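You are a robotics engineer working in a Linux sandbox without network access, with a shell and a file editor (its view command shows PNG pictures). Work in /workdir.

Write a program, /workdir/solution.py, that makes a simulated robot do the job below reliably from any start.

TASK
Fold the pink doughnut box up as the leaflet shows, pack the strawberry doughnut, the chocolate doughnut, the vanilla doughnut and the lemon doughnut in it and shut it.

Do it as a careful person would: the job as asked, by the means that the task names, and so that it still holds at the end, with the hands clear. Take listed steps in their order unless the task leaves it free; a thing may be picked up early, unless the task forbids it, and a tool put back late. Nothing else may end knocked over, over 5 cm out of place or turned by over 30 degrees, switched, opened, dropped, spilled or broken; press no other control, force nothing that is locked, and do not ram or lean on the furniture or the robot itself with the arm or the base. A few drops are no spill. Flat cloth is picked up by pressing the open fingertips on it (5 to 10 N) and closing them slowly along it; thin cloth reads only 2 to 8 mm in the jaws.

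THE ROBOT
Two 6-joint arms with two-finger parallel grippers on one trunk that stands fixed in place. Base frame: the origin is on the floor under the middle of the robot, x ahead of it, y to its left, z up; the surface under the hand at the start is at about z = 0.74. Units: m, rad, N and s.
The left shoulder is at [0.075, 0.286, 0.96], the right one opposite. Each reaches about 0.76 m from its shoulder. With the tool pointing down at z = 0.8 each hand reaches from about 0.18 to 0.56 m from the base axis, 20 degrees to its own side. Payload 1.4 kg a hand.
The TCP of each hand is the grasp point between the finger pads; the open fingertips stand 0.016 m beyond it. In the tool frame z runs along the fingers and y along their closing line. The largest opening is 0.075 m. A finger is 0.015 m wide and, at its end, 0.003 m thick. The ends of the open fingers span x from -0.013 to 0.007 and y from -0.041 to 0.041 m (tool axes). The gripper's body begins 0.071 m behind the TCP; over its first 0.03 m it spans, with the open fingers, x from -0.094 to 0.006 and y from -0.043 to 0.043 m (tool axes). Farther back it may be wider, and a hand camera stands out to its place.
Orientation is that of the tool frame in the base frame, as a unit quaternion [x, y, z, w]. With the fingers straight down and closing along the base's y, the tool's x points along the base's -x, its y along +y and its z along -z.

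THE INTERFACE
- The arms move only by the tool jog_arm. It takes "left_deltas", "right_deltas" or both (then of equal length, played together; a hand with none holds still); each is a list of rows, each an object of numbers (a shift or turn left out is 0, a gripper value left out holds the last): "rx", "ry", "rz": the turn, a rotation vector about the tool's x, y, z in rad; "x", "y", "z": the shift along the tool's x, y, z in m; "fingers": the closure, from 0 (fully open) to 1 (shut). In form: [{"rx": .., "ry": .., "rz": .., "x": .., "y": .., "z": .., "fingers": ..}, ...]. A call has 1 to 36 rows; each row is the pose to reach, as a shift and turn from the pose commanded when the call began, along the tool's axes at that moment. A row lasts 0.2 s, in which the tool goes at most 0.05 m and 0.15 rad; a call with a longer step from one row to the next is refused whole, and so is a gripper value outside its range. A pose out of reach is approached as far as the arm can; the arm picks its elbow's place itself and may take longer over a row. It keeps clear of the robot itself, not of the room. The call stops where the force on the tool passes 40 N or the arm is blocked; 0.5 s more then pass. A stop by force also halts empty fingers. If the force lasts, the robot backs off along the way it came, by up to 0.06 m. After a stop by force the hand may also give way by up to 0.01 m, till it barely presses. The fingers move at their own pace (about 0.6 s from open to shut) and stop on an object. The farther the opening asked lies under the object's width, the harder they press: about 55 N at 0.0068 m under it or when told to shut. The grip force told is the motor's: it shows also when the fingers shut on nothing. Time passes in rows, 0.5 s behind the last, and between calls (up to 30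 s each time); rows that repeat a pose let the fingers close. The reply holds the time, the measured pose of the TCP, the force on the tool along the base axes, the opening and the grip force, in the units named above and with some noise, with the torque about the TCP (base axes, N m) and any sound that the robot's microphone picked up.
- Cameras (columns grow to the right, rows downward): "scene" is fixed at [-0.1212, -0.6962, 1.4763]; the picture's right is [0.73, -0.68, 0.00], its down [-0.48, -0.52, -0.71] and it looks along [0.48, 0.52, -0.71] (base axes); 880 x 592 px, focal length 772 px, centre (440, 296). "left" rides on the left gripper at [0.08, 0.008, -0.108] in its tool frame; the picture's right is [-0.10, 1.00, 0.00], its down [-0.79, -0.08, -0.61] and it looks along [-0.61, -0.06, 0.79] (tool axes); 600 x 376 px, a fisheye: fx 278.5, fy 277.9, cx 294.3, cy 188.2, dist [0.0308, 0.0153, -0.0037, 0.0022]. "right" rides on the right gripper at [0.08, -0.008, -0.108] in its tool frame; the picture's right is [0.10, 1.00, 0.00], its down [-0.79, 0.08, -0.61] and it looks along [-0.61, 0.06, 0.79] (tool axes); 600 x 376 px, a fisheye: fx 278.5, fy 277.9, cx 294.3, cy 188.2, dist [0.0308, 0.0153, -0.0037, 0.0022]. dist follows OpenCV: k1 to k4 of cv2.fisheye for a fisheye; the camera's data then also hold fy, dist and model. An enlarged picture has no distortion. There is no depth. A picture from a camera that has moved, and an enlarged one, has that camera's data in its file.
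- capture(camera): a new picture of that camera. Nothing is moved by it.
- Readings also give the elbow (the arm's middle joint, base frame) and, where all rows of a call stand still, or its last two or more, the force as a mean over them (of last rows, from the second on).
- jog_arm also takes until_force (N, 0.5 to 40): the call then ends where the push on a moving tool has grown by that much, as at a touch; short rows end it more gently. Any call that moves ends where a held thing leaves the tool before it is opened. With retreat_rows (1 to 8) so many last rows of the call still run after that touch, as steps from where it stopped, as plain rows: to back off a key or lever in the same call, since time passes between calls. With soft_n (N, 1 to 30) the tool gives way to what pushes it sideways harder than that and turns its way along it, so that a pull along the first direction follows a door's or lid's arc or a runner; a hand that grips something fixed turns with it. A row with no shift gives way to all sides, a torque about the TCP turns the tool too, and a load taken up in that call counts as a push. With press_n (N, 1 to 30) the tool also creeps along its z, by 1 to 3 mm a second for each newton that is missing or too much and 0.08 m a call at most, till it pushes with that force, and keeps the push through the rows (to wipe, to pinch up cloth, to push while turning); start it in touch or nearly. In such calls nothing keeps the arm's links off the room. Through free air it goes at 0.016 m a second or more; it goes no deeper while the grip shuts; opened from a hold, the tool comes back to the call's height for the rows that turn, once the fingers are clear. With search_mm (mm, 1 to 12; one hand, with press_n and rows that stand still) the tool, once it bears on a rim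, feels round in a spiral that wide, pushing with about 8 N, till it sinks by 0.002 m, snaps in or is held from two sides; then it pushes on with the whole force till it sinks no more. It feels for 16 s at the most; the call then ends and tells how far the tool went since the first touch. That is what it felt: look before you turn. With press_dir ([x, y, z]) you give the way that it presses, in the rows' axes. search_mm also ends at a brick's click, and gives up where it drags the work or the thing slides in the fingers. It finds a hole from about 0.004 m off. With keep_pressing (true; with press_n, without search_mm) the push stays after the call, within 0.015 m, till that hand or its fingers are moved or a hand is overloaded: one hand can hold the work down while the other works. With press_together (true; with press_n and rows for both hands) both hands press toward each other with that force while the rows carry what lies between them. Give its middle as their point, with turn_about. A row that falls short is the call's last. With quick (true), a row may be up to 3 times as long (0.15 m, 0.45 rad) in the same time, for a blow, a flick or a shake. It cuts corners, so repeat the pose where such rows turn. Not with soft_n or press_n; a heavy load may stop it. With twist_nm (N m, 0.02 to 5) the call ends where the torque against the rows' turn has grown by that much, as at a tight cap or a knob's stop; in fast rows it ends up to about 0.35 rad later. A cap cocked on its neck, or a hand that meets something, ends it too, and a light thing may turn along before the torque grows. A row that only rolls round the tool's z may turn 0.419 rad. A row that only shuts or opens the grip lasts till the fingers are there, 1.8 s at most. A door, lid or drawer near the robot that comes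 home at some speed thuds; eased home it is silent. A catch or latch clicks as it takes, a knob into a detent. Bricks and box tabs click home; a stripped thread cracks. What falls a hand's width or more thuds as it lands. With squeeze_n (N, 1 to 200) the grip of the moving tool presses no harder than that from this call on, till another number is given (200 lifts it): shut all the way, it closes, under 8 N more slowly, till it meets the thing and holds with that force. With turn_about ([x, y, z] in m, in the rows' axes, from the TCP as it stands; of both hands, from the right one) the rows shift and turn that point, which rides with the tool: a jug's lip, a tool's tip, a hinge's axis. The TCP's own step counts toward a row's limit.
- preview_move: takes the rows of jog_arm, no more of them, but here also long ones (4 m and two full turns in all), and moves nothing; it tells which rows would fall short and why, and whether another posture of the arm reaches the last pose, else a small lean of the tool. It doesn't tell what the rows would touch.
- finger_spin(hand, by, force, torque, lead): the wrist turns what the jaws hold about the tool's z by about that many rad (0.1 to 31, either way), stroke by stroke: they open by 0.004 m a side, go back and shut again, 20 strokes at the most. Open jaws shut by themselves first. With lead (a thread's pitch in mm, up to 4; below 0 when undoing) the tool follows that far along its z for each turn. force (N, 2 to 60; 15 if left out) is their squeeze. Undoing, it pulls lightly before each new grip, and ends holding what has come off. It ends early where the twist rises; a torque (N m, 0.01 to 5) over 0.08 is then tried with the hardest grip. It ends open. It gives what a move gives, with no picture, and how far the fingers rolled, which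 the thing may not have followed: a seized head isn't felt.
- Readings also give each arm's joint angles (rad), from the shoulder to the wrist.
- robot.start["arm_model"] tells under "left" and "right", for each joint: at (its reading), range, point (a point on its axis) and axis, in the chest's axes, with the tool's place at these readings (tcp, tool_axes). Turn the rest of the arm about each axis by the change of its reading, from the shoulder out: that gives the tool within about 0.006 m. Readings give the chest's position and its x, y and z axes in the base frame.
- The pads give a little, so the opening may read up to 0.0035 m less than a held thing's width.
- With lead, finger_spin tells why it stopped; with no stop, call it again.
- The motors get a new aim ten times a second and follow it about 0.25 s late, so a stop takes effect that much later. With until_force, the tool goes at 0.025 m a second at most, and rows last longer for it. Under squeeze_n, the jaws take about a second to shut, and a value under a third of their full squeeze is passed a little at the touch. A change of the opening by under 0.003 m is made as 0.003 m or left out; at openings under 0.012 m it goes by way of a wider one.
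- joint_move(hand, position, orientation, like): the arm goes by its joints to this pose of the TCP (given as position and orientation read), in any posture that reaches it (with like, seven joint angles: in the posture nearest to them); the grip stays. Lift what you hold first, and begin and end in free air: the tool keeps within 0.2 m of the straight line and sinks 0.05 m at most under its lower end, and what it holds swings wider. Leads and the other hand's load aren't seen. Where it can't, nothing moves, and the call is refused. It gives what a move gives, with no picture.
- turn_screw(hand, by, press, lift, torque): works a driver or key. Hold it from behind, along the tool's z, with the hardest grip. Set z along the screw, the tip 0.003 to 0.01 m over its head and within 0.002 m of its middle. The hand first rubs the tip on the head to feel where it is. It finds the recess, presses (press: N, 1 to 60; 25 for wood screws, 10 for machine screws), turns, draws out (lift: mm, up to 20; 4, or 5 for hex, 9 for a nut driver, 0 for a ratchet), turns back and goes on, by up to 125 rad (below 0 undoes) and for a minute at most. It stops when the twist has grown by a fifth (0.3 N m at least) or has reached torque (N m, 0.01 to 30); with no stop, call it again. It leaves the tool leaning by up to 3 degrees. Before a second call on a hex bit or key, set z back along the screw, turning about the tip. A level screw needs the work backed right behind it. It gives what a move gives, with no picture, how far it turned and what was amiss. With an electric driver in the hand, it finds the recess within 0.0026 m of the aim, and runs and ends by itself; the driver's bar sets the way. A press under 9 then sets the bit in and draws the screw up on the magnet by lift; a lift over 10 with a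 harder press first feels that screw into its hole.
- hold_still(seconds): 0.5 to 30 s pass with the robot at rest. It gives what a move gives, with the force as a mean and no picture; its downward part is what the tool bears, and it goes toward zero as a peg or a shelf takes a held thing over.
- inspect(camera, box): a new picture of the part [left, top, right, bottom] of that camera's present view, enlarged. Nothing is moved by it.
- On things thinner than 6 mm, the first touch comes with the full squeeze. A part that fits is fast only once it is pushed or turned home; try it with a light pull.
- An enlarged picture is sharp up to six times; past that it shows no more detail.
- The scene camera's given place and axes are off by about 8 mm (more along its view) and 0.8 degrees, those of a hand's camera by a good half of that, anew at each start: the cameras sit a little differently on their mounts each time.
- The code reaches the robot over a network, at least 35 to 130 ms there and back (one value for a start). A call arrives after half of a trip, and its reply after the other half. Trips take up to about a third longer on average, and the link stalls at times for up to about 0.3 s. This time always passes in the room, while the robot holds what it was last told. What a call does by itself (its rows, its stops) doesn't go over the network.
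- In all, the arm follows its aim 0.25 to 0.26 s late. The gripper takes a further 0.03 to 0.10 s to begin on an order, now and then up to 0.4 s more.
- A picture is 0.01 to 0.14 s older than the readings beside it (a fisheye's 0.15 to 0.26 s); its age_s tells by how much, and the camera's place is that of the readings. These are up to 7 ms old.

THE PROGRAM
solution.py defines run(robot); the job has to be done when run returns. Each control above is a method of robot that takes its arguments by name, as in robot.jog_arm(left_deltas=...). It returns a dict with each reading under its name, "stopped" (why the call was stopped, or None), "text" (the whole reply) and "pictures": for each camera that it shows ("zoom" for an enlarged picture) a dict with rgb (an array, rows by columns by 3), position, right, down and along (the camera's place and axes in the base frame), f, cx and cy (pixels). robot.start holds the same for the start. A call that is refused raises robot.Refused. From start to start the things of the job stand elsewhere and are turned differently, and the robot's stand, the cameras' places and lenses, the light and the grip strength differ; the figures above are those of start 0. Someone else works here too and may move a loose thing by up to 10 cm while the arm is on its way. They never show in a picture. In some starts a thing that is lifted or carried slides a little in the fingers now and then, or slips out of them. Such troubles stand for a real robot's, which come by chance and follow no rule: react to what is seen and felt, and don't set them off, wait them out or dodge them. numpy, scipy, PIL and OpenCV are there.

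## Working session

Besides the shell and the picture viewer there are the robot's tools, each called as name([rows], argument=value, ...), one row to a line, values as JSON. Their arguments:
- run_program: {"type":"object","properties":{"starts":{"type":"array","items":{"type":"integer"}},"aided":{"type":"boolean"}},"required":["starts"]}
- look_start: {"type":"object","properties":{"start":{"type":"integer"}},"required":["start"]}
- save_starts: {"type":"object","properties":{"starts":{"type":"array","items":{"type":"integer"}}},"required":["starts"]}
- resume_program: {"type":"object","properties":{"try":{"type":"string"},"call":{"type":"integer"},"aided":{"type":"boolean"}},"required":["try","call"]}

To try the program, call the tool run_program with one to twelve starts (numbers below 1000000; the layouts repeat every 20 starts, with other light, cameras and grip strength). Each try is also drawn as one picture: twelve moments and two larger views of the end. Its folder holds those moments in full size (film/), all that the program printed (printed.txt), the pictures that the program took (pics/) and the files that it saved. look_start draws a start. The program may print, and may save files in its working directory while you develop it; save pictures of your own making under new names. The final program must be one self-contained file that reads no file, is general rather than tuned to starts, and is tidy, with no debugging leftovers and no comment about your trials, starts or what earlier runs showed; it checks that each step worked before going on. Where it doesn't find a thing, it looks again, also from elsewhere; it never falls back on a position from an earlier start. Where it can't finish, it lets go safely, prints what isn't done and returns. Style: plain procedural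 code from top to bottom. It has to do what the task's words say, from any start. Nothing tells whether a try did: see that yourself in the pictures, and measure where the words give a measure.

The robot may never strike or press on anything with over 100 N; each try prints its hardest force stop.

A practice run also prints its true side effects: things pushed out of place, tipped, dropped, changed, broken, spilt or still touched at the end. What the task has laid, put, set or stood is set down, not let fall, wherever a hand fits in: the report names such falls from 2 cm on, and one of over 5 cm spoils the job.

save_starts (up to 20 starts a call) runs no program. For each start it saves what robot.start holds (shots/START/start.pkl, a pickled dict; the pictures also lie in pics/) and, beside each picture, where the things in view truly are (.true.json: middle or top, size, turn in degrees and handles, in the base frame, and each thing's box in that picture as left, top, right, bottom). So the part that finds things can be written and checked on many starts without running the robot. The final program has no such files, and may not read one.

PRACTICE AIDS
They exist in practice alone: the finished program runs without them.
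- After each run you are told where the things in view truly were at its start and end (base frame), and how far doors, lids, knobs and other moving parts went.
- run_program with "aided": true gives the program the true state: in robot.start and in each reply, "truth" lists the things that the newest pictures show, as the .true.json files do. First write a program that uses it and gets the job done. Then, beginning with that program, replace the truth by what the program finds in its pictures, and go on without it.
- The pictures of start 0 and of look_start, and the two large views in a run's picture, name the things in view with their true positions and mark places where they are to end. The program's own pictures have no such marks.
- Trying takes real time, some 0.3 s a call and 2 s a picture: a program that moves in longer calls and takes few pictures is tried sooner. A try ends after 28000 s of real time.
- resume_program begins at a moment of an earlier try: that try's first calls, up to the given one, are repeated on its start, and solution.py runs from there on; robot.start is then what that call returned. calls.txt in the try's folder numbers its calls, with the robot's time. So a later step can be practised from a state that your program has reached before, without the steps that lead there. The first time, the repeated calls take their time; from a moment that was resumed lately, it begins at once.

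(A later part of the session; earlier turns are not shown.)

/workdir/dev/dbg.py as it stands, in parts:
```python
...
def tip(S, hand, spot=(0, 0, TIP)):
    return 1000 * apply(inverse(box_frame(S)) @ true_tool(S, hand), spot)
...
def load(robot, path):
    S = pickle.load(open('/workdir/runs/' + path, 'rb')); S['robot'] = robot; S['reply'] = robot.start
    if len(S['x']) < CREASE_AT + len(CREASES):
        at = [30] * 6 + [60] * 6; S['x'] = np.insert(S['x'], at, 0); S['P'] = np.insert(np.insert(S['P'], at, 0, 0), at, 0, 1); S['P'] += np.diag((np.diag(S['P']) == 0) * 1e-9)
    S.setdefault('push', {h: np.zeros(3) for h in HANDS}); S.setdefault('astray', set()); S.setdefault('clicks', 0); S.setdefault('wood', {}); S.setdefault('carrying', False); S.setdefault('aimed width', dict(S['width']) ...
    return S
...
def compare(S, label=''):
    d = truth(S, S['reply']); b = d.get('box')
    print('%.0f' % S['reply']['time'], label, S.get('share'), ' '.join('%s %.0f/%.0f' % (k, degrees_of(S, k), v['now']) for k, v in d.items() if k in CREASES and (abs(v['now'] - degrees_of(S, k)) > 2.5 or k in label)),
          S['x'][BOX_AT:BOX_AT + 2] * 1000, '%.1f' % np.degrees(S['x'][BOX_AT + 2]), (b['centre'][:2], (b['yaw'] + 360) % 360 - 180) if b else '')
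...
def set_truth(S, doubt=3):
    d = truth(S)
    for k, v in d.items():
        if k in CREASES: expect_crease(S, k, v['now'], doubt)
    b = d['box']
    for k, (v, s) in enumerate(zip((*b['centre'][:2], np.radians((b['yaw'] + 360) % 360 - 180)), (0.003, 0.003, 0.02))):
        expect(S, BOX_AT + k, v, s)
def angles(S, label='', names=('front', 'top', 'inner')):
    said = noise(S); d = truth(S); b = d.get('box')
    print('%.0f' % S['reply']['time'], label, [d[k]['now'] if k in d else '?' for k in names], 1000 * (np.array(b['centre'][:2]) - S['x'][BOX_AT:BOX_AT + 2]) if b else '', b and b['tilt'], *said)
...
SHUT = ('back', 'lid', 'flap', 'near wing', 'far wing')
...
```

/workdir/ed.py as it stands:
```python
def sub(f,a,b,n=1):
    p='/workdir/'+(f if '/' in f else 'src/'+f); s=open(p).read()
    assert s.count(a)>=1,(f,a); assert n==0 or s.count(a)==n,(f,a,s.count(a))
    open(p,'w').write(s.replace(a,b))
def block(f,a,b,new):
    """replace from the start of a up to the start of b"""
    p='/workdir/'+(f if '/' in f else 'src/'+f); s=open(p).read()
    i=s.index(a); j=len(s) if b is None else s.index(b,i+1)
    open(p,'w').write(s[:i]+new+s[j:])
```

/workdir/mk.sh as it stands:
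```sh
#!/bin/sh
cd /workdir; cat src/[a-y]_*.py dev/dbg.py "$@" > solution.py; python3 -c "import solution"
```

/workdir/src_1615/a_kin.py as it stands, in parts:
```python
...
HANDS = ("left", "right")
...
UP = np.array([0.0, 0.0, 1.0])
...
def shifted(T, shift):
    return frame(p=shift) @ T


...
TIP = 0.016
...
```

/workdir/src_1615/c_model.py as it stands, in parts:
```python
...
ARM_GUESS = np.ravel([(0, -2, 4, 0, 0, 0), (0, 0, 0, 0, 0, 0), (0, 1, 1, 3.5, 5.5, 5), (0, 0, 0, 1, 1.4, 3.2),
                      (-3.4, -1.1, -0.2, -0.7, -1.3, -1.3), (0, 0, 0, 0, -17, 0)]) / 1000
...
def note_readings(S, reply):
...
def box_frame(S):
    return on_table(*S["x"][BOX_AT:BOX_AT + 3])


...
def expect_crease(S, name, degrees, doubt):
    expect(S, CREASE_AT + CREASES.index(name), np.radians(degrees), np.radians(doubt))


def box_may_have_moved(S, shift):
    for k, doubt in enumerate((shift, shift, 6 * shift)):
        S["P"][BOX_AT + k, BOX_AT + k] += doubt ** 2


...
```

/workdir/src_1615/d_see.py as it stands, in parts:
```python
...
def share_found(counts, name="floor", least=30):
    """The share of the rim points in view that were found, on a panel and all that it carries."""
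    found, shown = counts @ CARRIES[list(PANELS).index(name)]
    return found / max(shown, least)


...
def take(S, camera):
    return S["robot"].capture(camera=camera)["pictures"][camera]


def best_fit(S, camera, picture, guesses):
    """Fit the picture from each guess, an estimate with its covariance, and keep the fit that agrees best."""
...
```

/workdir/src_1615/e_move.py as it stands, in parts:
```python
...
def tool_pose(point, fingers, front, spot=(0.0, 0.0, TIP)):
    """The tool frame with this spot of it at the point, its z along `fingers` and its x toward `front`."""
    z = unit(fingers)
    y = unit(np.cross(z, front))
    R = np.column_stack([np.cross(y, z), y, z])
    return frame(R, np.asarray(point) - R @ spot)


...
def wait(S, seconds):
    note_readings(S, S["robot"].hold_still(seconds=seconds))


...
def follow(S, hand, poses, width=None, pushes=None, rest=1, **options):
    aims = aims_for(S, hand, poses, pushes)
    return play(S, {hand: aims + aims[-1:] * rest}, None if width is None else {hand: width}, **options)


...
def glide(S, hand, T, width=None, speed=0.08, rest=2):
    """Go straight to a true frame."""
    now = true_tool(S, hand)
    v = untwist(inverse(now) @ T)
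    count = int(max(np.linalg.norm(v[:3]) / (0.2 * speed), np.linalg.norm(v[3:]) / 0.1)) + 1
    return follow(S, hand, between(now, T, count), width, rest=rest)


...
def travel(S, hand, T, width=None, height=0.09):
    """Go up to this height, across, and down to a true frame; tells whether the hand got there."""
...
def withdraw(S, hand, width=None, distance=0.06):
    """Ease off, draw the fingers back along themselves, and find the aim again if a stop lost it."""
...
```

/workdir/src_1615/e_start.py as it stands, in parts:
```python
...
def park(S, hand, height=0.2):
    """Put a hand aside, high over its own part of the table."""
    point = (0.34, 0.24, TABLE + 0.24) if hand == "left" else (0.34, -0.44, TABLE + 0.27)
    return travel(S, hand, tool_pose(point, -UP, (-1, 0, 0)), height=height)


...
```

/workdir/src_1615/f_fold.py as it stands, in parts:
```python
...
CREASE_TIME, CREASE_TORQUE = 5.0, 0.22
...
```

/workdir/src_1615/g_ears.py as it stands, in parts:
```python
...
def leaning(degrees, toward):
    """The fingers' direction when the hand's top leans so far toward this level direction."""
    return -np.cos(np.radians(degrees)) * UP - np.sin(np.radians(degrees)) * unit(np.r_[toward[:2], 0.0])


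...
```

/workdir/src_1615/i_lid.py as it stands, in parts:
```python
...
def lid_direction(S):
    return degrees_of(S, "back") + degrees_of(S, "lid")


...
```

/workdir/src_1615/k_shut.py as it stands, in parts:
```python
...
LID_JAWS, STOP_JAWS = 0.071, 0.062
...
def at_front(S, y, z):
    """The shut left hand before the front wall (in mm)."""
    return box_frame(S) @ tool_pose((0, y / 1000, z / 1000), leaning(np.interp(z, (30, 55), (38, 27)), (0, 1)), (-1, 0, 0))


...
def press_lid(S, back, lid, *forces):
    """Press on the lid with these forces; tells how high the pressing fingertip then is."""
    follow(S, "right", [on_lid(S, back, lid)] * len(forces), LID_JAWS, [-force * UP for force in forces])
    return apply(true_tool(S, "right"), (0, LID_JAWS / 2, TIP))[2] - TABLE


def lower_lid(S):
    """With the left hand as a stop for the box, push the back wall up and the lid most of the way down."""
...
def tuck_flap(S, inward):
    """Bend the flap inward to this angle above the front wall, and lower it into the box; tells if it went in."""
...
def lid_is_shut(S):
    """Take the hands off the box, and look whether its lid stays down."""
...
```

View /workdir/m.png

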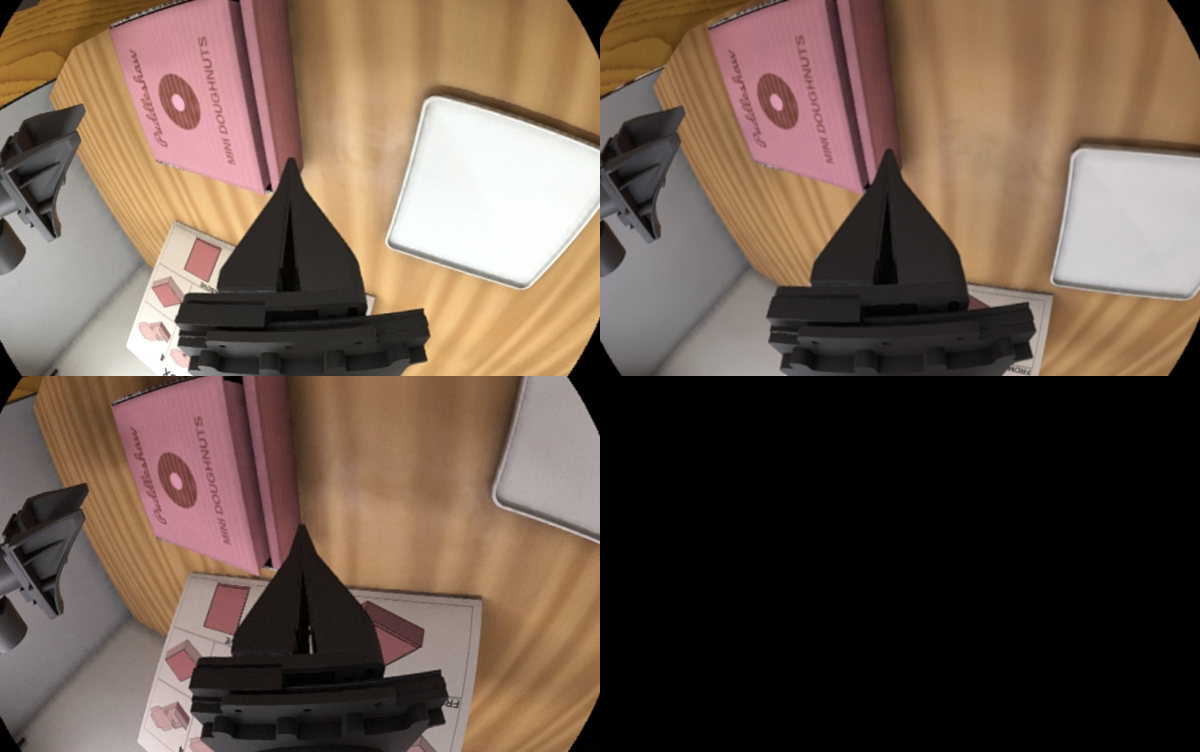

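```bash
cd /workdir && cp solution.py final_074.py && cat src/e_move.py && sed -n 120,200p dev/dbg.py && cat dev/full.py
```

```text
# ---------------------------------------------------------------- moving

OPEN, PINCH = 0.075, 0.001


def tool_pose(point, fingers, front, spot=(0.0, 0.0, TIP)):
    """The tool frame with this spot of it at the point, its z along `fingers` and its x toward `front`."""
    z = unit(fingers)
    y = unit(np.cross(z, front))
    R = np.column_stack([np.cross(y, z), y, z])
    return frame(R, np.asarray(point) - R @ spot)


def body_gap(S, hand, T):
    """How much more room than it needs a hand at this frame has to its upper arm, its arm's foot and the stand."""
    aimed, joints, _ = arm_chain(hand, readings_for(S, hand, T)[0])
    points = apply(aimed, [(0.08, 0, -0.108), *product((-0.094, 0.006), (-0.043, 0.043), (-0.071, -0.1))])
    camera = np.arange(len(points)) == 0
    return np.min([distance_to_link(points, joints[1], joints[2]) - 0.092,
                   distance_to_link(points, joints[0] - 0.1 * UP, joints[0]) - 0.092 - 0.023 * camera,
                   np.linalg.norm(np.maximum(points[:, ::2] - STAND_CORNER, 0), axis=1) - 0.03 - 0.02 * camera])


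def at_ease(S, hand, T):
    """Whether the arm reaches a frame with room to spare."""
    return readings_for(S, hand, T)[1] > 0.06 and body_gap(S, hand, T) > 0


def friction(load):
    """How far the aim has to lead each joint to move it."""
    return np.array([4, 5, 5, 12, 13, 10]) / 1000 + np.array([0, 1.8, 2.6, 2, 0, 0]) * np.abs(load) / 1000


def aims_for(S, hand, poses, pushes=None):
    """The joint aims that lead the soft arm along these true frames, with these pushes."""
    bias, scale = S["drag"][hand]
    way, before, aims = S["way"][hand], true_joints(S, hand), []
    for k, T in enumerate(poses):
        q = links_for(S, hand, T)
        way = np.clip(way + (q - before) / 0.003, -1, 1)
        before = q
        S["push"][hand] = np.zeros(3) if pushes is None else pushes[k]
        torques = push_torques(hand, q, S["push"][hand])
        load = weight_torques(hand, q) - torques
        aims.append(q - joint_errors(arm_errors(S, hand), load, 0.01 * way) + bias
                    + 0.9 * way * scale * friction(load) + torques / STIFFNESS)
    S["way"][hand] = way
    return aims


def fits_a_row(hand, a, b):
    v = untwist(inverse(forward(hand, a)) @ forward(hand, b))
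    return np.linalg.norm(v[:3]) < 0.044 and np.linalg.norm(v[3:]) < 0.14


def short_steps(S, aims):
    """The rows of joint aims, with more between them where a step is too long: (number of the row, aims)."""
    steps, last = [], {hand: S["aim"][hand] for hand in aims}
    for k in range(max(len(rows) for rows in aims.values())):
        goal = {hand: np.clip(rows[min(k, len(rows) - 1)], JOINT_LOW, JOINT_HIGH) for hand, rows in aims.items()}
        for parts in range(1, 100):
            lines = {hand: np.linspace(last[hand], goal[hand], parts + 1) for hand in aims}
            if all(fits_a_row(hand, a, b) for hand, line in lines.items() for a, b in zip(line, line[1:])):
                break
        steps += [(k, {hand: lines[hand][i + 1] for hand in aims}) for i in range(parts)]
        last = goal
    return steps


def jog(S, steps, widths, **options):
    """One call of jog_arm with these steps."""
    deltas = {}
    for hand in steps[0][1]:
        back = inverse(forward(hand, S["aim"][hand]))
        rows = deltas[hand + "_deltas"] = []
        for k, goal in steps:
            rows.append(dict(zip(("x", "y", "z", "rx", "ry", "rz"), untwist(back @ forward(hand, goal[hand])).tolist())))
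            if hand in widths:
                S["aimed width"][hand] = widths[hand][min(k, len(widths[hand]) - 1)]
                rows[-1]["fingers"] = float(np.clip(1 - S["aimed width"][hand] / OPEN, 0, 1))
        S["aim"][hand] = steps[-1][1][hand]
    reply = S["robot"].jog_arm(**deltas, **options)
    note_readings(S, reply)
    S["clicks"] += str(reply.get("heard")).count("click")
    return reply


def play(S, aims, widths=None, **options):
    """Send joint aims and openings row by row; goes on after a grip on card has lost its touch, but after no other stop."""
    widths = {hand: np.ravel(values) for hand, values in (widths or {}).items()}
    steps = short_steps(S, aims)
    while steps:
        reply = jog(S, steps[:36], widths, **options)
        if not reply["stopped"] and "out of reach" not in reply["text"]:
            steps = steps[36:]
            continue
        wanted, lost = dict(S["aim"]), HANDS if reply["stopped"] else list(steps[0][1])
        S["astray"].update(lost)
        S["aim"].update({hand: S["q"][hand].copy() for hand in lost})
        slip = re.search(r"row (\d+).*left the tool", str(reply["stopped"]))
        if not slip or S["carrying"]:
            for hand in lost:
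                S["way"][hand], S["push"][hand] = np.zeros(6), np.zeros(3)
            return False
        steps = steps[min(int(slip[1]), len(steps)) - 1:]
        rest = short_steps(S, {hand: [goal.get(hand, wanted[hand]) for _, goal in steps] for hand in HANDS})
        steps = [(steps[k][0], goal) for k, goal in rest]
    return True


def wait(S, seconds):
    note_readings(S, S["robot"].hold_still(seconds=seconds))


def between(A, B, count):
    """Frames from A, left out, to B; the fingertip goes straight."""
    spin = untwist(inverse(A) @ B)[3:]
    a, b = tip_of(A), tip_of(B)
    poses = []
    for share in np.arange(1, count + 1) / count:
        R = A[:3, :3] @ cv2.Rodrigues(spin * share)[0]
        poses.append(frame(R, a + share * (b - a) - TIP * R[:, 2]))
    return poses


def follow(S, hand, poses, width=None, pushes=None, rest=1, **options):
    aims = aims_for(S, hand, poses, pushes)
    return play(S, {hand: aims + aims[-1:] * rest}, None if width is None else {hand: width}, **options)


def lead(S, hand, poses, widths, most=16, lift=16, astray=np.inf):
    """Go from frame to frame against unknown forces: after each, the push grows by what the soft arm gave way.
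    The push stays under `most`, and upward under `lift`; the move is given up once the hand is so far astray."""
    push = S["push"][hand][:3]
    for T, width in zip(poses, np.broadcast_to(widths, len(poses))):
        if not follow(S, hand, [T], width, [push], rest=0):
            return False
        miss = tip_of(T) - tip_of(true_tool(S, hand))
        if lift == 0: strace(S, T, push)  #dev
        if np.linalg.norm(miss) > astray:
            return False
        J = np.array([push_torques(hand, S["q"][hand], e) for e in np.eye(3)])
        push = push + 0.6 * np.linalg.solve(J / STIFFNESS @ J.T + 0.0007 * np.eye(3), miss)
        push = np.minimum(push * min(1.0, most / (np.linalg.norm(push) + 1e-9)), (most, most, lift))
    return True


def glide(S, hand, T, width=None, speed=0.08, rest=2):
    """Go straight to a true frame."""
    now = true_tool(S, hand)
    v = untwist(inverse(now) @ T)
    count = int(max(np.linalg.norm(v[:3]) / (0.2 * speed), np.linalg.norm(v[3:]) / 0.1)) + 1
    return follow(S, hand, between(now, T, count), width, rest=rest)


def arc(hand, A, B):
    """Frames from A, left out, to B, on the way that the joints take evenly."""
    a, b = joints_for(hand, A), joints_for(hand, B)
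    v = untwist(inverse(A) @ B)
    count = int(max(np.linalg.norm(v[:3]) / 0.035, np.linalg.norm(v[3:]) / 0.12, np.abs(b - a).max() / 0.12)) + 1
    return [forward(hand, a + (b - a) * (k + 1) / count) for k in range(count)]


def raised(T, height):
    """The frame lifted till its fingertips are this high over the table."""
    return shifted(T, max(0.0, TABLE + height - tip_of(T)[2]) * UP)


def way_across(S, hand, A, B, height):
    """Frames from A, left out, to B, at least so high; where the hand would brush the robot it swings farther out."""
    ways = []
    for x in (0.0, 0.31, 0.35, 0.39):
        stations = [A] + [shifted(T, (x - tip_of(T)[0], 0, 0)) for T in (A, B) if tip_of(T)[0] < x] + [B]
        poses = [raised(F, height) for a, b in zip(stations, stations[1:]) for F in arc(hand, a, b)]
        ways.append((min(body_gap(S, hand, F) for F in poses), poses))
        if ways[-1][0] > min(0.0, body_gap(S, hand, A), body_gap(S, hand, B)) - 0.003:
            break
    return max(ways, key=lambda way: way[0])[1]


def travel(S, hand, T, width=None, height=0.09):
    """Go up to this height, across, and down to a true frame; tells whether the hand got there."""
    for _ in range(2):
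        if hand in S["astray"]:
            withdraw(S, hand)
        now = true_tool(S, hand)
        up, over = raised(now, height), raised(T, height)
        rise, fall = (int(np.linalg.norm(B[:3, 3] - A[:3, 3]) / 0.025 + 0.9) for A, B in ((now, up), (over, T)))
        poses = between(now, up, rise) + way_across(S, hand, up, over, height) + between(over, T, fall + 1)
        widths = width if width is None or not rise else [S["aimed width"][hand]] * rise + [width]
        if follow(S, hand, poses, widths, rest=2) and np.linalg.norm(tip_of(true_tool(S, hand)) - tip_of(T)) < 0.02:
            learn_friction(S, hand)
            return True
        print('travel missed by', 1000 * (tip_of(true_tool(S, hand)) - tip_of(T)), S['reply']['text'][:200])  #dev
        S["astray"].add(hand)
    return False


def learn_friction(S, hand):
    """Fit the friction to how far the joints lag behind their aims after a free move."""
    q, way = S["q"][hand], S["way"][hand]
    bias, scale = S["drag"][hand]
    size = friction(weight_torques(hand, q))
    miss = (S["aim"][hand] - q - bias - way * scale * size) * (np.abs(way) > 0.99)
    S["drag"][hand] = np.array([bias + 0.15 * miss, np.clip(scale + 0.15 * miss * way / size, 0.4, 2.0)])


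def settle(S, hand, T, within=0.0012, tries=3):
    """Correct the aim, in free air, till the fingertip is where this frame has it."""
    for _ in range(tries):
        if np.linalg.norm(tip_of(true_tool(S, hand)) - tip_of(T)) < within:
            return True
        q, lead = S["q"][hand], S["aim"][hand] - S["q"][hand]
        miss = links_for(S, hand, T) - true_joints(S, hand)
        bias, scale = S["drag"][hand]
        way = np.sign(miss)
        needed = bias + 0.9 * way * scale * friction(weight_torques(hand, q))
        aim = q + miss + way * np.maximum(way * lead, way * needed)
        moves = np.abs(miss) > 0.0015
        S["way"][hand] = np.where(moves, way, S["way"][hand])
        play(S, {hand: [np.where(moves, aim, S["aim"][hand])] * 2})
    return False


def find_aim(S, hand):
    """After a stop, in free air: make the arm's aim a known one again."""
    reply = S["reply"]
    try:
        note_readings(S, S["robot"].joint_move(hand=hand, position=list(reply[hand + "_position"]),
                                               orientation=list(reply[hand + "_orientation"]),
                                               like=list(reply[hand + "_joint angles"])))
        S["aim"][hand] = backward(hand, tool_read(reply, hand))[0]
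    except S["robot"].Refused:
        step = np.array([0.02, -0.06, -0.05, 0.04, 0.04, 0.04])
        for _ in range(2):
            home, lags = S["aim"][hand].copy(), []
            for aim in (home + step, home):
                play(S, {hand: [aim] * 3})
                lags.append(S["q"][hand] - aim)
            S["aim"][hand] = home + np.mean(lags, axis=0) + S["drag"][hand][0]
    S["way"][hand] = np.zeros(6)
    S["astray"].discard(hand)


def withdraw(S, hand, width=None, distance=0.06):
    """Ease off, draw the fingers back along themselves, and find the aim again if a stop lost it."""
    T = true_tool(S, hand)
    back = unit(UP - T[:3, 2])
    poses = [T] + [shifted(T, share * distance * back) for share in (0.05, 0.2, 0.5, 1.0)]
    follow(S, hand, poses, width, pushes=[0.4 * S["push"][hand]] + [np.zeros(3)] * 4)
    if hand in S["astray"]:
        find_aim(S, hand)
    L = pickle.load(open('/workdir/runs/' + run + '/log.pkl', 'rb'))
    e = min(L, key=lambda e: abs(e['reply']['time'] - robot.start['time']))
    print('resumed at', e['reply']['time'], robot.start['time'])
    for k in ('aim', 'q', 'way', 'push'): S[k] = {h: np.copy(e[k][h]) for h in HANDS}
    S['x'] = e['x'].copy(); S['width'] = {h: e['reply'][h + '_grip_width'] for h in HANDS}; S['astray'] = set()
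    return S
def noise(S):
    return [l[:200] for l in S['reply']['text'].split('\n') if not l.startswith(('left', 'right', 'chest', 'time', 'stops'))]
def set_truth(S, doubt=3):
    d = truth(S)
    for k, v in d.items():
        if k in CREASES: expect_crease(S, k, v['now'], doubt)
    b = d['box']
    for k, (v, s) in enumerate(zip((*b['centre'][:2], np.radians((b['yaw'] + 360) % 360 - 180)), (0.003, 0.003, 0.02))):
        expect(S, BOX_AT + k, v, s)
def angles(S, label='', names=('front', 'top', 'inner')):
    said = noise(S); d = truth(S); b = d.get('box')
    print('%.0f' % S['reply']['time'], label, [d[k]['now'] if k in d else '?' for k in names], 1000 * (np.array(b['centre'][:2]) - S['x'][BOX_AT:BOX_AT + 2]) if b else '', b and b['tilt'], *said)
def sweets(S, label, hand, middle):
    r = S['reply']; d = truth(S); D = [v for k, v in d.items() if k.endswith(' doughnut')]
    v = min(D, key=lambda v: np.linalg.norm(np.array(v['centre'][:2]) - middle)) if D else None
    print('%.0f' % r['time'], label, 'w %.1f' % (1000 * S['width'][hand]), r[hand + '_gripper_force'], 'tip', 1000 * (tip_of(true_tool(S, hand)) - np.r_[middle, TABLE]), *([v['name'][:4], 1000 * (np.array(v['centre']) - np.r_[middle, TABLE]), v['tilt']] if v else []))

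class Counted:
    def __init__(self, robot, n=0): self.__dict__.update(r=robot, n=n)
    def __getattr__(self, name):
        f = getattr(self.r, name)
        if name in ('start', 'Refused'): return f
        def call(**k):
            self.__dict__['n'] += 1
            return f(**k)
        return call
ALL = ('near side', 'far side', 'near back ear', 'far back ear', 'near front ear', 'far front ear', 'front', 'top', 'inner', 'back', 'lid', 'near wing', 'far wing', 'flap')
def drive(robot, path=None, first=None, last=99, prepare=None):
    import traceback, time
    if path:
        S = load(robot, path); first = S['next'] if first is None else first
        S['robot'] = Counted(robot, S.get('calls', 0))
    else:
        S = new_state(robot); first = 0; S['robot'] = Counted(robot)
        S['scene0'] = {k: v for k, v in robot.start['pictures']['scene'].items() if k != 'rgb'}
    if prepare: prepare(S)
    summary = []
    for k, (words, step) in enumerate(STEPS):
        if k < first or k > last: continue
        t0 = time.process_time()
        try: done = step(S)
        except Exception: traceback.print_exc(); print(traceback.format_exc()[-600:]); done = False
        angles(S, 'STEP %d %s' % (k, done), ALL)
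        wait(S, 0.5)
        S['next'], S['calls'] = k + 1, S['robot'].n
        summary.append('%d:%s@%d/%.0fs/cpu%.0f' % (k, 'ok' if done else 'FAILED', S['calls'], S['reply']['time'], time.process_time() - t0))
        pickle.dump({k: v for k, v in S.items() if k not in ('robot', 'reply', 'dbg', 'dbg2')}, open('S%d.pkl' % (k + 1), 'wb'))
        if not done: break
    else:
        if last >= len(STEPS) - 1:
            clear_hands(S); angles(S, 'END', ALL); snap(S, (0, 0, 0.03), 0.13)
    keep(S); print(*summary)
SHUT = ('back', 'lid', 'flap', 'near wing', 'far wing')

def strace(S, goal, push):
    d = truth(S); T = inverse(box_frame(S)) @ true_tool(S, 'left'); w = S['width']['left']
    p = sorted([1000 * apply(T, (0.005, k * w / 2, TIP))[1:] for k in (1, -1)], key=lambda p: p[0])[0]
    a = [d[k]['now'] if k in d else np.nan for k in ('front', 'top', 'inner')]; c = np.radians(np.cumsum(a))
    h = np.array([96.5, 1.5]) + 48.1 * np.array([np.cos(c[0]), np.sin(c[0])]) + 6.7 * np.array([np.cos(c[1]), np.sin(c[1])])
    u = np.array([np.cos(c[2]), np.sin(c[2])])
    print(p.round().astype(int), (1000 * (tip_of(true_tool(S, 'left')) - tip_of(goal)))[1:].round().astype(int), push[1:].round().astype(int), np.round(a), 'r %.0f gap %.0f' % ((p - h) @ u, (p - h) @ (u[1], -u[0])), [round(d[k]['now']) for k in ('near front ear', 'far front ear', 'near side', 'far side') if k in d])
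def run(robot):
    drive(robot)
```

```bash
cd /workdir && cat src/c_model.py src/b_box.py
```

```text
# ---------------------------------------------------------------- what is known of the arms, cameras and box
# One estimate with its covariance holds each arm's errors, the cameras' mounts, the box's place and its creases.

CREASES = [name for name in PANELS if name != "floor"]
ARM_AT = {"left": slice(0, 36), "right": slice(36, 72)}
SCENE_AT, BOX_AT, CREASE_AT = 72, 78, 81
# Six numbers each: the joints' zero errors, the camera's mount, the joints' sag under load, their play under load,
# their play against the motor, and the arm's seat on the trunk.
ARM_GUESS = np.ravel([(0, -2, 4, 0, 0, 0), (0, 0, 0, 0, 0, 0), (0, 1, 1, 3.5, 5.5, 5), (0, 0, 0, 1, 1.4, 3.2),
                      (-3.4, -1.1, -0.2, -0.7, -1.3, -1.3), (0, 0, 0, 0, -17, 0)]) / 1000
ARM_DOUBT = np.ravel([(10, 8, 10, 45, 45, 45), (3, 3, 4, 6, 6, 6), (0.1, 0.6, 1, 2.5, 4, 5), (0.1, 0.1, 0.1, 0.8, 1.2, 1.5),
                      (0.7, 0.4, 0.4, 0.5, 0.6, 0.7), (25, 25, 15, 3, 4, 0.5)]) / 1000
STIFFNESS = np.array([80.0, 80.0, 80.0, 40.0, 10.0, 10.0])


def camera_frame(picture):
    U, _, V = np.linalg.svd(np.column_stack([picture["right"], picture["down"], picture["along"]]))
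    return frame(U @ V, picture["position"])


def tool_read(reply, hand):
    return frame(Rotation.from_quat(reply[hand + "_orientation"]).as_matrix(), reply[hand + "_position"])


def new_state(robot):
    start = robot.start
    guess = np.r_[ARM_GUESS, ARM_GUESS, np.zeros(6), 0.36, -0.18, 0.0, np.zeros(len(CREASES))]
    doubt = np.r_[ARM_DOUBT, ARM_DOUBT, 0.007, 0.007, 0.012, [0.012] * 3, 0.1, 0.1, 0.5, [0.002] * len(CREASES)]
    S = {"robot": robot, "x": guess, "P": np.diag(doubt ** 2),
         "q": {}, "aim": {}, "width": {}, "mount": {}, "drag": {}, "way": {}, "push": {}, "astray": set(),
         "clicks": 0, "carrying": False, "wood": {}}
    note_readings(S, start)
    S["aimed width"] = dict(S["width"])
    for hand in HANDS:
        S["aim"][hand] = S["q"][hand].copy()
        S["mount"][hand] = inverse(tool_read(start, hand)) @ camera_frame(start["pictures"][hand])
        S["drag"][hand] = np.array([np.zeros(6), np.ones(6)])
        S["way"][hand], S["push"][hand] = np.zeros(6), np.zeros(3)
        # Whatever the joints' errors, at the start the tool lies within some millimetres of its reading.
        observe(S, lambda x: true_tool({**S, "x": x}, hand)[:3, 3], start[hand + "_position"], (0.003, 0.005, 0.003))
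    return S


def observe(S, model, value, noise):
    """Update the estimate by a measured value, which this function of it foretells; refuses one that is far off."""
    guess = model(S["x"])
    J = np.column_stack([(model(S["x"] + 1e-6 * e) - guess) / 1e-6 for e in np.eye(len(S["x"]))])
    spread, miss = J @ S["P"] @ J.T + np.diag(noise) ** 2, value - guess
    if miss @ np.linalg.solve(spread, miss) > 25:
        return False
    gain = S["P"] @ J.T @ np.linalg.inv(spread)
    S["x"], S["P"] = S["x"] + gain @ miss, S["P"] - gain @ spread @ gain.T
    return True


def note_readings(S, reply):
    S["reply"] = reply
    for hand in HANDS:
        q = joints_read(reply, hand)
        T, points, axes = arm_chain(hand, q)
        J = np.c_[np.cross(axes, T[:3, 3] - points) / 0.0002, axes / 0.0015].T
        miss = np.r_[(reply[hand + "_position"] - T[:3, 3]) / 0.0002,
                     untwist(tool_read(reply, hand) @ inverse(T))[3:] / 0.0015]
        S["q"][hand] = q + np.linalg.solve(J.T @ J + np.eye(6) / 0.0015 ** 2, J.T @ miss)
        S["width"][hand] = reply[hand + "_grip_width"]


def push_torques(hand, q, push):
    """The torques about the joints of a push: a force at the fingertips' middle, and maybe a torque."""
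    T, points, axes = arm_chain(hand, q)
    torque = push[3:] if len(push) > 3 else 0.0
    return np.sum(axes * (np.cross(tip_of(T) - points, push[:3]) + torque), axis=1)


def weight_torques(hand, q):
    T, points, axes = arm_chain(hand, q)
    centres = np.array([(points[1] + points[2]) / 2, (points[2] + points[3]) / 2, 0.3 * points[3] + 0.7 * points[4],
                        apply(T, (-0.044, 0, -0.16)), apply(T, (-0.04, 0, -0.085))])
    weights = 9.81 * np.array([1.2, 1.0, 0.45, 0.4, 0.55])
    arms = np.einsum("jk,jlk->jl", axes, np.cross(centres[None] - points[:, None], -UP))
    return np.sum(arms * weights * (np.arange(2, 7)[None] > np.arange(6)[:, None]), axis=1)


def joint_errors(errors, load, lead):
    """How far the links lie from the motors' readings, under this load and with the aim leading by so much."""
    return (errors[:6] + errors[12:18] * load + errors[18:24] * np.tanh(load / 0.05)
            + errors[24:30] * np.tanh(lead / 0.005))


def arm_errors(S, hand):
    return S["x"][ARM_AT[hand]]


def seat_frame(hand, errors):
    """How far the whole arm sits from where the readings have it."""
    return frame(p=ARM_BASE[hand]) @ twist(errors[30:]) @ frame(p=-ARM_BASE[hand])


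def readings_for(S, hand, T):
    """The joint readings at a true frame of the tool, and the room left to the nearest limit."""
    errors = arm_errors(S, hand)
    return backward(hand, inverse(seat_frame(hand, errors)) @ T, errors[:6])


def links_for(S, hand, T):
    """The links' angles that come nearest to a true frame of the tool."""
    errors = arm_errors(S, hand)
    return joints_for(hand, inverse(seat_frame(hand, errors)) @ T, errors[:6])


def load_and_lead(S, hand):
    """The torques on the joints, and how far the aims lead beyond what the hand's push takes."""
    q = S["q"][hand]
    torques = push_torques(hand, q, S["push"][hand])
    return weight_torques(hand, q) - torques, S["aim"][hand] - q - torques / STIFFNESS


def true_joints(S, hand):
    return S["q"][hand] + joint_errors(arm_errors(S, hand), *load_and_lead(S, hand))


def true_tool(S, hand):
    return seat_frame(hand, arm_errors(S, hand)) @ forward(hand, true_joints(S, hand))


def box_frame(S):
    return on_table(*S["x"][BOX_AT:BOX_AT + 3])


def crease_angles(S):
    return dict(zip(CREASES, S["x"][CREASE_AT:]))


def expect(S, index, value, doubt):
    """Replace what is known of one number by a guess."""
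    S["x"][index] = value
    S["P"][index, :] = S["P"][:, index] = 0.0
    S["P"][index, index] = doubt ** 2


def expect_crease(S, name, degrees, doubt):
    expect(S, CREASE_AT + CREASES.index(name), np.radians(degrees), np.radians(doubt))


def box_may_have_moved(S, shift):
    for k, doubt in enumerate((shift, shift, 6 * shift)):
        S["P"][BOX_AT + k, BOX_AT + k] += doubt ** 2


def crease_frame(S, name, degrees=0.0):
    """The frame of a panel when folded so far: origin on its crease, x out along it, z off its inner face."""
    panel = PANELS[name]
    flat = frame(np.column_stack([panel["way"], -panel["axis"], UP]), panel["point"])
    return box_frame(S) @ panel_frames(crease_angles(S))[panel["parent"]] @ flat @ folded(degrees)


def folded(degrees):
    return frame(turn((0, -1, 0), np.radians(degrees)))


def degrees_of(S, name):
    return np.degrees(crease_angles(S)[name])


# ---------------------------------------------------------------- the blank
# Box frame: origin on the table under the floor's middle, y to the front wall, x to the far side.

CARD = 0.003


def make_panels():
    """Each panel: its parent, a point on its crease, the way out from the crease, its flat outline."""
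    def mirrored(half):
        return half + [(-x, y) for x, y in half[::-1]]

    table = {
        "floor": (None, (0, 0), (0, 1), mirrored([(91.5, -96.5), (91.5, 96.5)])),
        "front": ("floor", (0, 96.5), (0, 1), mirrored([(90.5, 96.5), (92.3, 101), (92.3, 144.6)])),
        "top": ("front", (0, 144.6), (0, 1), mirrored([(88.3, 144.6), (88.3, 151.3)])),
        "inner": ("top", (0, 151.3), (0, 1), mirrored([(88.4, 151.3), (85.4, 196.2)])),
        "back": ("floor", (0, -96.5), (0, -1), mirrored([(90.8, -144.5), (90.8, -96.5)])),
        "lid": ("back", (0, -144.5), (0, -1), mirrored([(87.3, -326.6), (87.3, -144.5)])),
        "flap": ("lid", (0, -326.6), (0, -1), mirrored([(70.5, -365.8), (81.8, -326.6)])),
    }
    for name, s in (("near", -1), ("far", 1)):
        for part, parent, point, way, outline in (
                ("side", "floor", (91.5, 0), (1, 0), [(91.5, -93.1), (138.9, -93.1), (138.9, 93.1), (91.5, 93.1)]),
                ("front ear", name + " side", (116, 93.1), (0, 1),
                 [(94.4, 93.1), (137, 93.1), (137, 132.5), (127.1, 152.1), (94.4, 152.1)]),
                ("back ear", name + " side", (116, -93.1), (0, -1),
                 [(94.4, -147.7), (127.2, -147.7), (137, -128), (137, -93.1), (94.4, -93.1)]),
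                ("wing", "lid", (87.3, -235), (1, 0),
                 [(87.3, -319.3), (126.6, -303.7), (126.6, -193.5), (118.6, -178), (111.1, -166.2), (102.9, -157.4),
                  (94.4, -151.5), (87.3, -150.2)])):
            table[name + " " + part] = (parent, (s * point[0], point[1]), (s * way[0], way[1]),
                                        [(s * x, y) for x, y in outline][::s])
    return {name: {"parent": parent, "point": np.r_[np.array(point) / 1000, CARD / 2], "way": np.r_[way, 0.0],
                   "axis": np.cross(np.r_[way, 0.0], UP), "outline": np.array(outline, float) / 1000}
            for name, (parent, point, way, outline) in table.items()}


PANELS = make_panels()
TABS = [np.array([(s * 67.6, 196.2), (s * 65.9, 199.1), (s * 34.5, 199.1), (s * 32.8, 196.2)][::s]) / 1000
        for s in (-1, 1)]
PIECES = [(name, panel["outline"]) for name, panel in PANELS.items()] + [("inner", tab) for tab in TABS]
SLOTS = [np.array([(s * 31.9, 87.8), (s * 68.5, 87.8), (s * 68.5, 92), (s * 31.9, 92)][::s]) / 1000 for s in (-1, 1)]


def panel_frames(angles):
    """For each panel the motion from its flat place to its folded one, in the box frame."""
    frames = {"floor": np.eye(4)}
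    for name, panel in PANELS.items():
        if panel["parent"]:
            frames[name] = frames[panel["parent"]] @ swing(panel["point"], panel["axis"], angles.get(name, 0.0))
    return frames
```

```bash
cd /workdir && cat > dev/exp.py <<'E'
def run(robot):
    S = load(robot, '072_start17/S8.pkl')
    S['x'][:72] = np.r_[ARM_GUESS, ARM_GUESS]
    note_readings(S, robot.start)
    for h in HANDS:
        S['aim'][h] = S['q'][h].copy(); S['way'][h] = np.zeros(6); S['push'][h] = np.zeros(3); S['astray'].add(h)
    set_truth(S)
    angles(S, 'resumed', SHUT); print(tip(S, 'right', (0, LID_JAWS / 2, TIP)), tip(S, 'left'))
    withdraw(S, 'right', distance=0.09); withdraw(S, 'left')
    for k in range(5):
        angles(S, 'free', SHUT); wait(S, 8)
    set_truth(S)
    park(S, 'right')
    for y, force, secs in ((50, 6, 1), (50, 10, 6), (0, 15, 6), (-60, 20, 10)):
        T = box_frame(S) @ tool_pose((0, y / 1000, 0.052), leaning(25, (0, 1)), (-1, 0, 0))
        travel(S, 'left', shifted(T, 0.03 * UP), 0.0)
        glide(S, 'left', T)
        follow(S, 'left', [T] * 4, 0.0, [-force * UP * k / 4 for k in (1, 2, 3, 4)])
        wait(S, secs)
        angles(S, 'pressed %d %d' % (y, force), SHUT); print(tip(S, 'left'))
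        withdraw(S, 'left')
        angles(S, 'free', SHUT); wait(S, 10); angles(S, 'free', SHUT)
E
./mk.sh dev/exp.py
```

```text
(no output)
```

resume_program(try="074_start115", call=506, aided=true)

```text
start 115: the program ran to its end; ended at 1084 s after 54 calls; force stops 2, the hardest at 55 N; side effects: none; picture: runs/075_start115/film.png
truly, at the start (base frame, m): pink doughnut box middle [0.303, -0.067, 0.741], turned 160.0 degrees; strawberry doughnut middle [0.249, 0.295, 0.755], turned 175.0 degrees; pink doughnut box inside top [0.302, -0.069, 0.743], turned 160.0 degrees; chocolate doughnut middle [0.24, 0.21, 0.755], turned -115.0 degrees; vanilla doughnut middle [0.334, 0.287, 0.754], turned -45.0 degrees; lemon doughnut middle [0.326, 0.202, 0.755], turned 25.0 degrees; doughnut tray middle [0.287, 0.248, 0.745], turned -95.0 degrees; pink doughnut box right side middle [0.194, -0.028, 0.741], turned to 0.0 degrees (shut 90.0, open 0.0); pink doughnut box front wall middle [0.344, 0.047, 0.741], turned to -0.0 degrees (shut 90.0, open 0.0); pink doughnut box right front ear middle [0.235, 0.087, 0.741], turned to -0.0 degrees (shut 90.0, open 0.0); pink doughnut box wall top middle [0.353, 0.072, 0.741], turned to 0.0 degrees (shut 90.0, open 0.0); pink doughnut box back wall middle [0.262, -0.181, 0.741], turned to 0.0 degrees (shut 90.0, open 0.0); pink doughnut box inner wall middle [0.362, 0.098, 0.741], turned to 0.0 degrees (shut 90.0, open 0.0); pink doughnut box left side middle [0.412, -0.106, 0.741], turned to 0.0 degrees (shut 90.0, open 0.0); pink doughnut box right back ear middle [0.154, -0.141, 0.741], turned to 0.0 degrees (shut 90.0, open 0.0); pink doughnut box left front ear middle [0.453, 0.009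, 0.741], turned to -0.0 degrees (shut 90.0, open 0.0)
truly, at the end (base frame, m): pink doughnut box middle [0.354, -0.119, 0.741], turned 179.0 degrees; strawberry doughnut middle [0.313, -0.086, 0.754], turned 103.0 degrees; pink doughnut box inside top [0.354, -0.121, 0.743], turned 179.0 degrees; chocolate doughnut middle [0.392, -0.086, 0.754], turned -124.0 degrees; vanilla doughnut middle [0.387, -0.163, 0.753], turned -81.0 degrees; lemon doughnut middle [0.313, -0.16, 0.754], turned 28.0 degrees; pink doughnut box lid middle [0.354, -0.127, 0.786], turned to 94.6 degrees (shut 90.0, open 0.0); pink doughnut box back wall middle [0.352, -0.217, 0.766], turned to 87.5 degrees (shut 90.0, open 0.0); pink doughnut box left back ear middle [0.417, -0.214, 0.766], turned to 89.5 degrees (shut 90.0, open 0.0); pink doughnut box right back ear middle [0.287, -0.212, 0.766], turned to 89.5 degrees (shut 90.0, open 0.0); pink doughnut box left lid wing middle [0.441, -0.126, 0.767], turned to 87.8 degrees (shut 90.0, open 0.0); pink doughnut box left side middle [0.445, -0.121, 0.766], turned to 89.6 degrees (shut 90.0, open 0.0); pink doughnut box right lid wing middle [0.267, -0.122, 0.767], turned to 90.8 degrees (shut 90.0, open 0.0); pink doughnut box right side middle [0.262, -0.118, 0.766], turned to 89.6 degrees (shut 90.0, open 0.0); pink doughnut box wall top middle [0.355, -0.026, 0.79], turned to 80.3 degrees (shut 90.0, open 0.0); pink doughnut box lid flap middle [0.355, -0.034, 0.763], turned to 85.2 degrees (shut 90.0, open 0.0)
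truly, parts that move: pink doughnut box right side turns from 90 (shut) to 0 (open) degrees: 0 at the start, 0 to 136 on the way, 89.6 at the end; pink doughnut box front wall turns from 90 (shut) to 0 (open) degrees: -0 at the start, -2.5 to 91.6 on the way, 89.5 at the end; pink doughnut box right front ear turns from 90 (shut) to 0 (open) degrees: -0 at the start, -2.2 to 153.9 on the way, 89.6 at the end; pink doughnut box wall top turns from 90 (shut) to 0 (open) degrees: 0 at the start, -0.4 to 86.8 on the way, 80.3 at the end; pink doughnut box back wall turns from 90 (shut) to 0 (open) degrees: 0 at the start, -0.5 to 90.5 on the way, 87.5 at the end; pink doughnut box inner wall turns from 90 (shut) to 0 (open) degrees: 0 at the start, 0 to 124.1 on the way, 98.7 at the end; pink doughnut box left side turns from 90 (shut) to 0 (open) degrees: 0 at the start, 0 to 142.6 on the way, 89.6 at the end; pink doughnut box right back ear turns from 90 (shut) to 0 (open) degrees: 0 at the start, -2.3 to 153.5 on the way, 89.5 at the end
937 resumed [90.5, 91.5, 88.8, '?', '?'] [0. 0.] 0 head pan, tilt: [0.3, 1.148]
[  0.4 -44.6  50.6] [ -0.2 124.4  60.2]
942 free [87.6, 94.5, 85.3, 91.1, '?'] [-5. -5.] 0 head pan, tilt: [0.3, 1.148]
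951 free [87.6, 94.5, 85.3, 91.1, '?'] [-5. -5.] 0 head pan, tilt: [0.3, 1.148]
960 free [87.6, 94.5, 85.3, 91.1, '?'] [-5. -5.] 0 head pan, tilt: [0.3, 1.148]
968 free [87.6, 94.5, 85.3, 91.1, '?'] [-5. -5.] 0 head pan, tilt: [0.3, 1.148]
977 free [87.6, 94.5, 85.3, 91.1, '?'] [-5. -5.] 0 head pan, tilt: [0.3, 1.148]
996 pressed 50 6 ['?', 94.5, 85.3, 91.1, 87.8] [0. 0.] 0 head pan, tilt: [0.3, 1.148]
[ 0.4 52.6 47.1]
997 free ['?', 94.5, 85.3, 91.1, 87.8] [0. 0.] 0 head pan, tilt: [0.3, 1.148]
1008 free ['?', 94.5, 85.3, 91.1, 87.8] [0. 0.] 0 head pan, tilt: [0.3, 1.148]
1019 pressed 50 10 ['?', 94.6, 85.2, 91.1, 87.8] [0. 0.] 0 head pan, tilt: [0.3, 1.148]
[ 0.7 51.8 47.9]
1021 free ['?', 94.6, 85.2, 91.1, 87.8] [0. 0.] 0 head pan, tilt: [0.3, 1.148]
1032 free ['?', 94.6, 85.2, 91.1, 87.8] [0. 0.] 0 head pan, tilt: [0.3, 1.148]
1043 pressed 0 15 [87.5, 94.6, 85.2, 91.0, 87.8] [0. 0.] 0 head pan, tilt: [0.3, 1.148]
[ 1.8 -1.6 50.9]
1045 free ['?', 94.6, 85.2, 91.0, 87.8] [0. 0.] 0 head pan, tilt: [0.3, 1.148]
1056 free ['?', 94.6, 85.2, 91.0, 87.8] [0. 0.] 0 head pan, tilt: [0.3, 1.148]
1072 pressed -60 20 [87.5, 94.6, 85.1, 90.8, 87.8] [1. 0.] 0 head pan, tilt: [0.3, 1.148]
[  3.6 -63.1  54.7]
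1074 free [87.5, 94.6, 85.2, 90.8, 87.8] [1. 0.] 0 head pan, tilt: [0.3, 1.148]
1084 free [87.5, 94.6, 85.2, 90.8, 87.8] [1. 0.] 0 head pan, tilt: [0.3, 1.148]
```

```bash
cd /workdir && cat > a.py <<'E'
from ed import *
block('k_shut.py', 'def lid_is_shut(S):', None, '''def free_lid_direction(S):
    """Look in which direction the lid points while no hand touches it; 0 if it isn't seen."""
    for y, z in ((150, 110), (170, 150)):
        travel(S, "left", at_front(S, y, z), 0.0, height=0.08)
        box_may_have_moved(S, 0.006)
        guesses, picture = [], take(S, "left")
        for back, lid in ((88, 92), (86, 82), (80, 65), (65, 58), (52, 52), (45, 35)):
            expect_crease(S, "back", back, 3 if back > 80 else 8)
            expect_crease(S, "lid", lid, 8)
            guesses.append((S["x"].copy(), S["P"].copy()))
        seen = share_found(best_fit(S, "left", picture, guesses)) > 0.55
        compare(S, 'shut? lid flap back')  #dev
        if seen:
            return lid_direction(S)
    return 0


def press_home(S, force):
    """Press the tucked lid down near its front edge; tells whether it then lies level."""
    T = at_front(S, 55, 51)
    if travel(S, "left", at_front(S, 55, 80), 0.0, height=0.08) and glide(S, "left", T, speed=0.03, rest=0):
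        follow(S, "left", [T] * 3, pushes=[-share * force * UP for share in (0.4, 0.7, 1.0)], rest=2)
    angles(S, 'home', SHUT); print(tip(S, 'left'))  #dev
    withdraw(S, "left", distance=0.04)
    return free_lid_direction(S) > 177


def shut_lid(S):
    """Shut the lid with its wings and flap inside the box."""
    for _ in range(3):
        if lower_lid(S) and any(tuck_flap(S, inward) for inward in (108, 116, 124)):
            press_lid(S, 92, 90, 13, 16, 16)
            wait(S, CREASE_TIME)
            angles(S, 'down', SHUT)  #dev
        withdraw(S, "right", distance=0.09)
        wait(S, 3)
        if free_lid_direction(S) > 170:
            return any(press_home(S, force) for force in (3, 6, 9))
    return False
''')
E
python3 a.py && ./mk.sh dev/full.py
```

```text
(no output)
```

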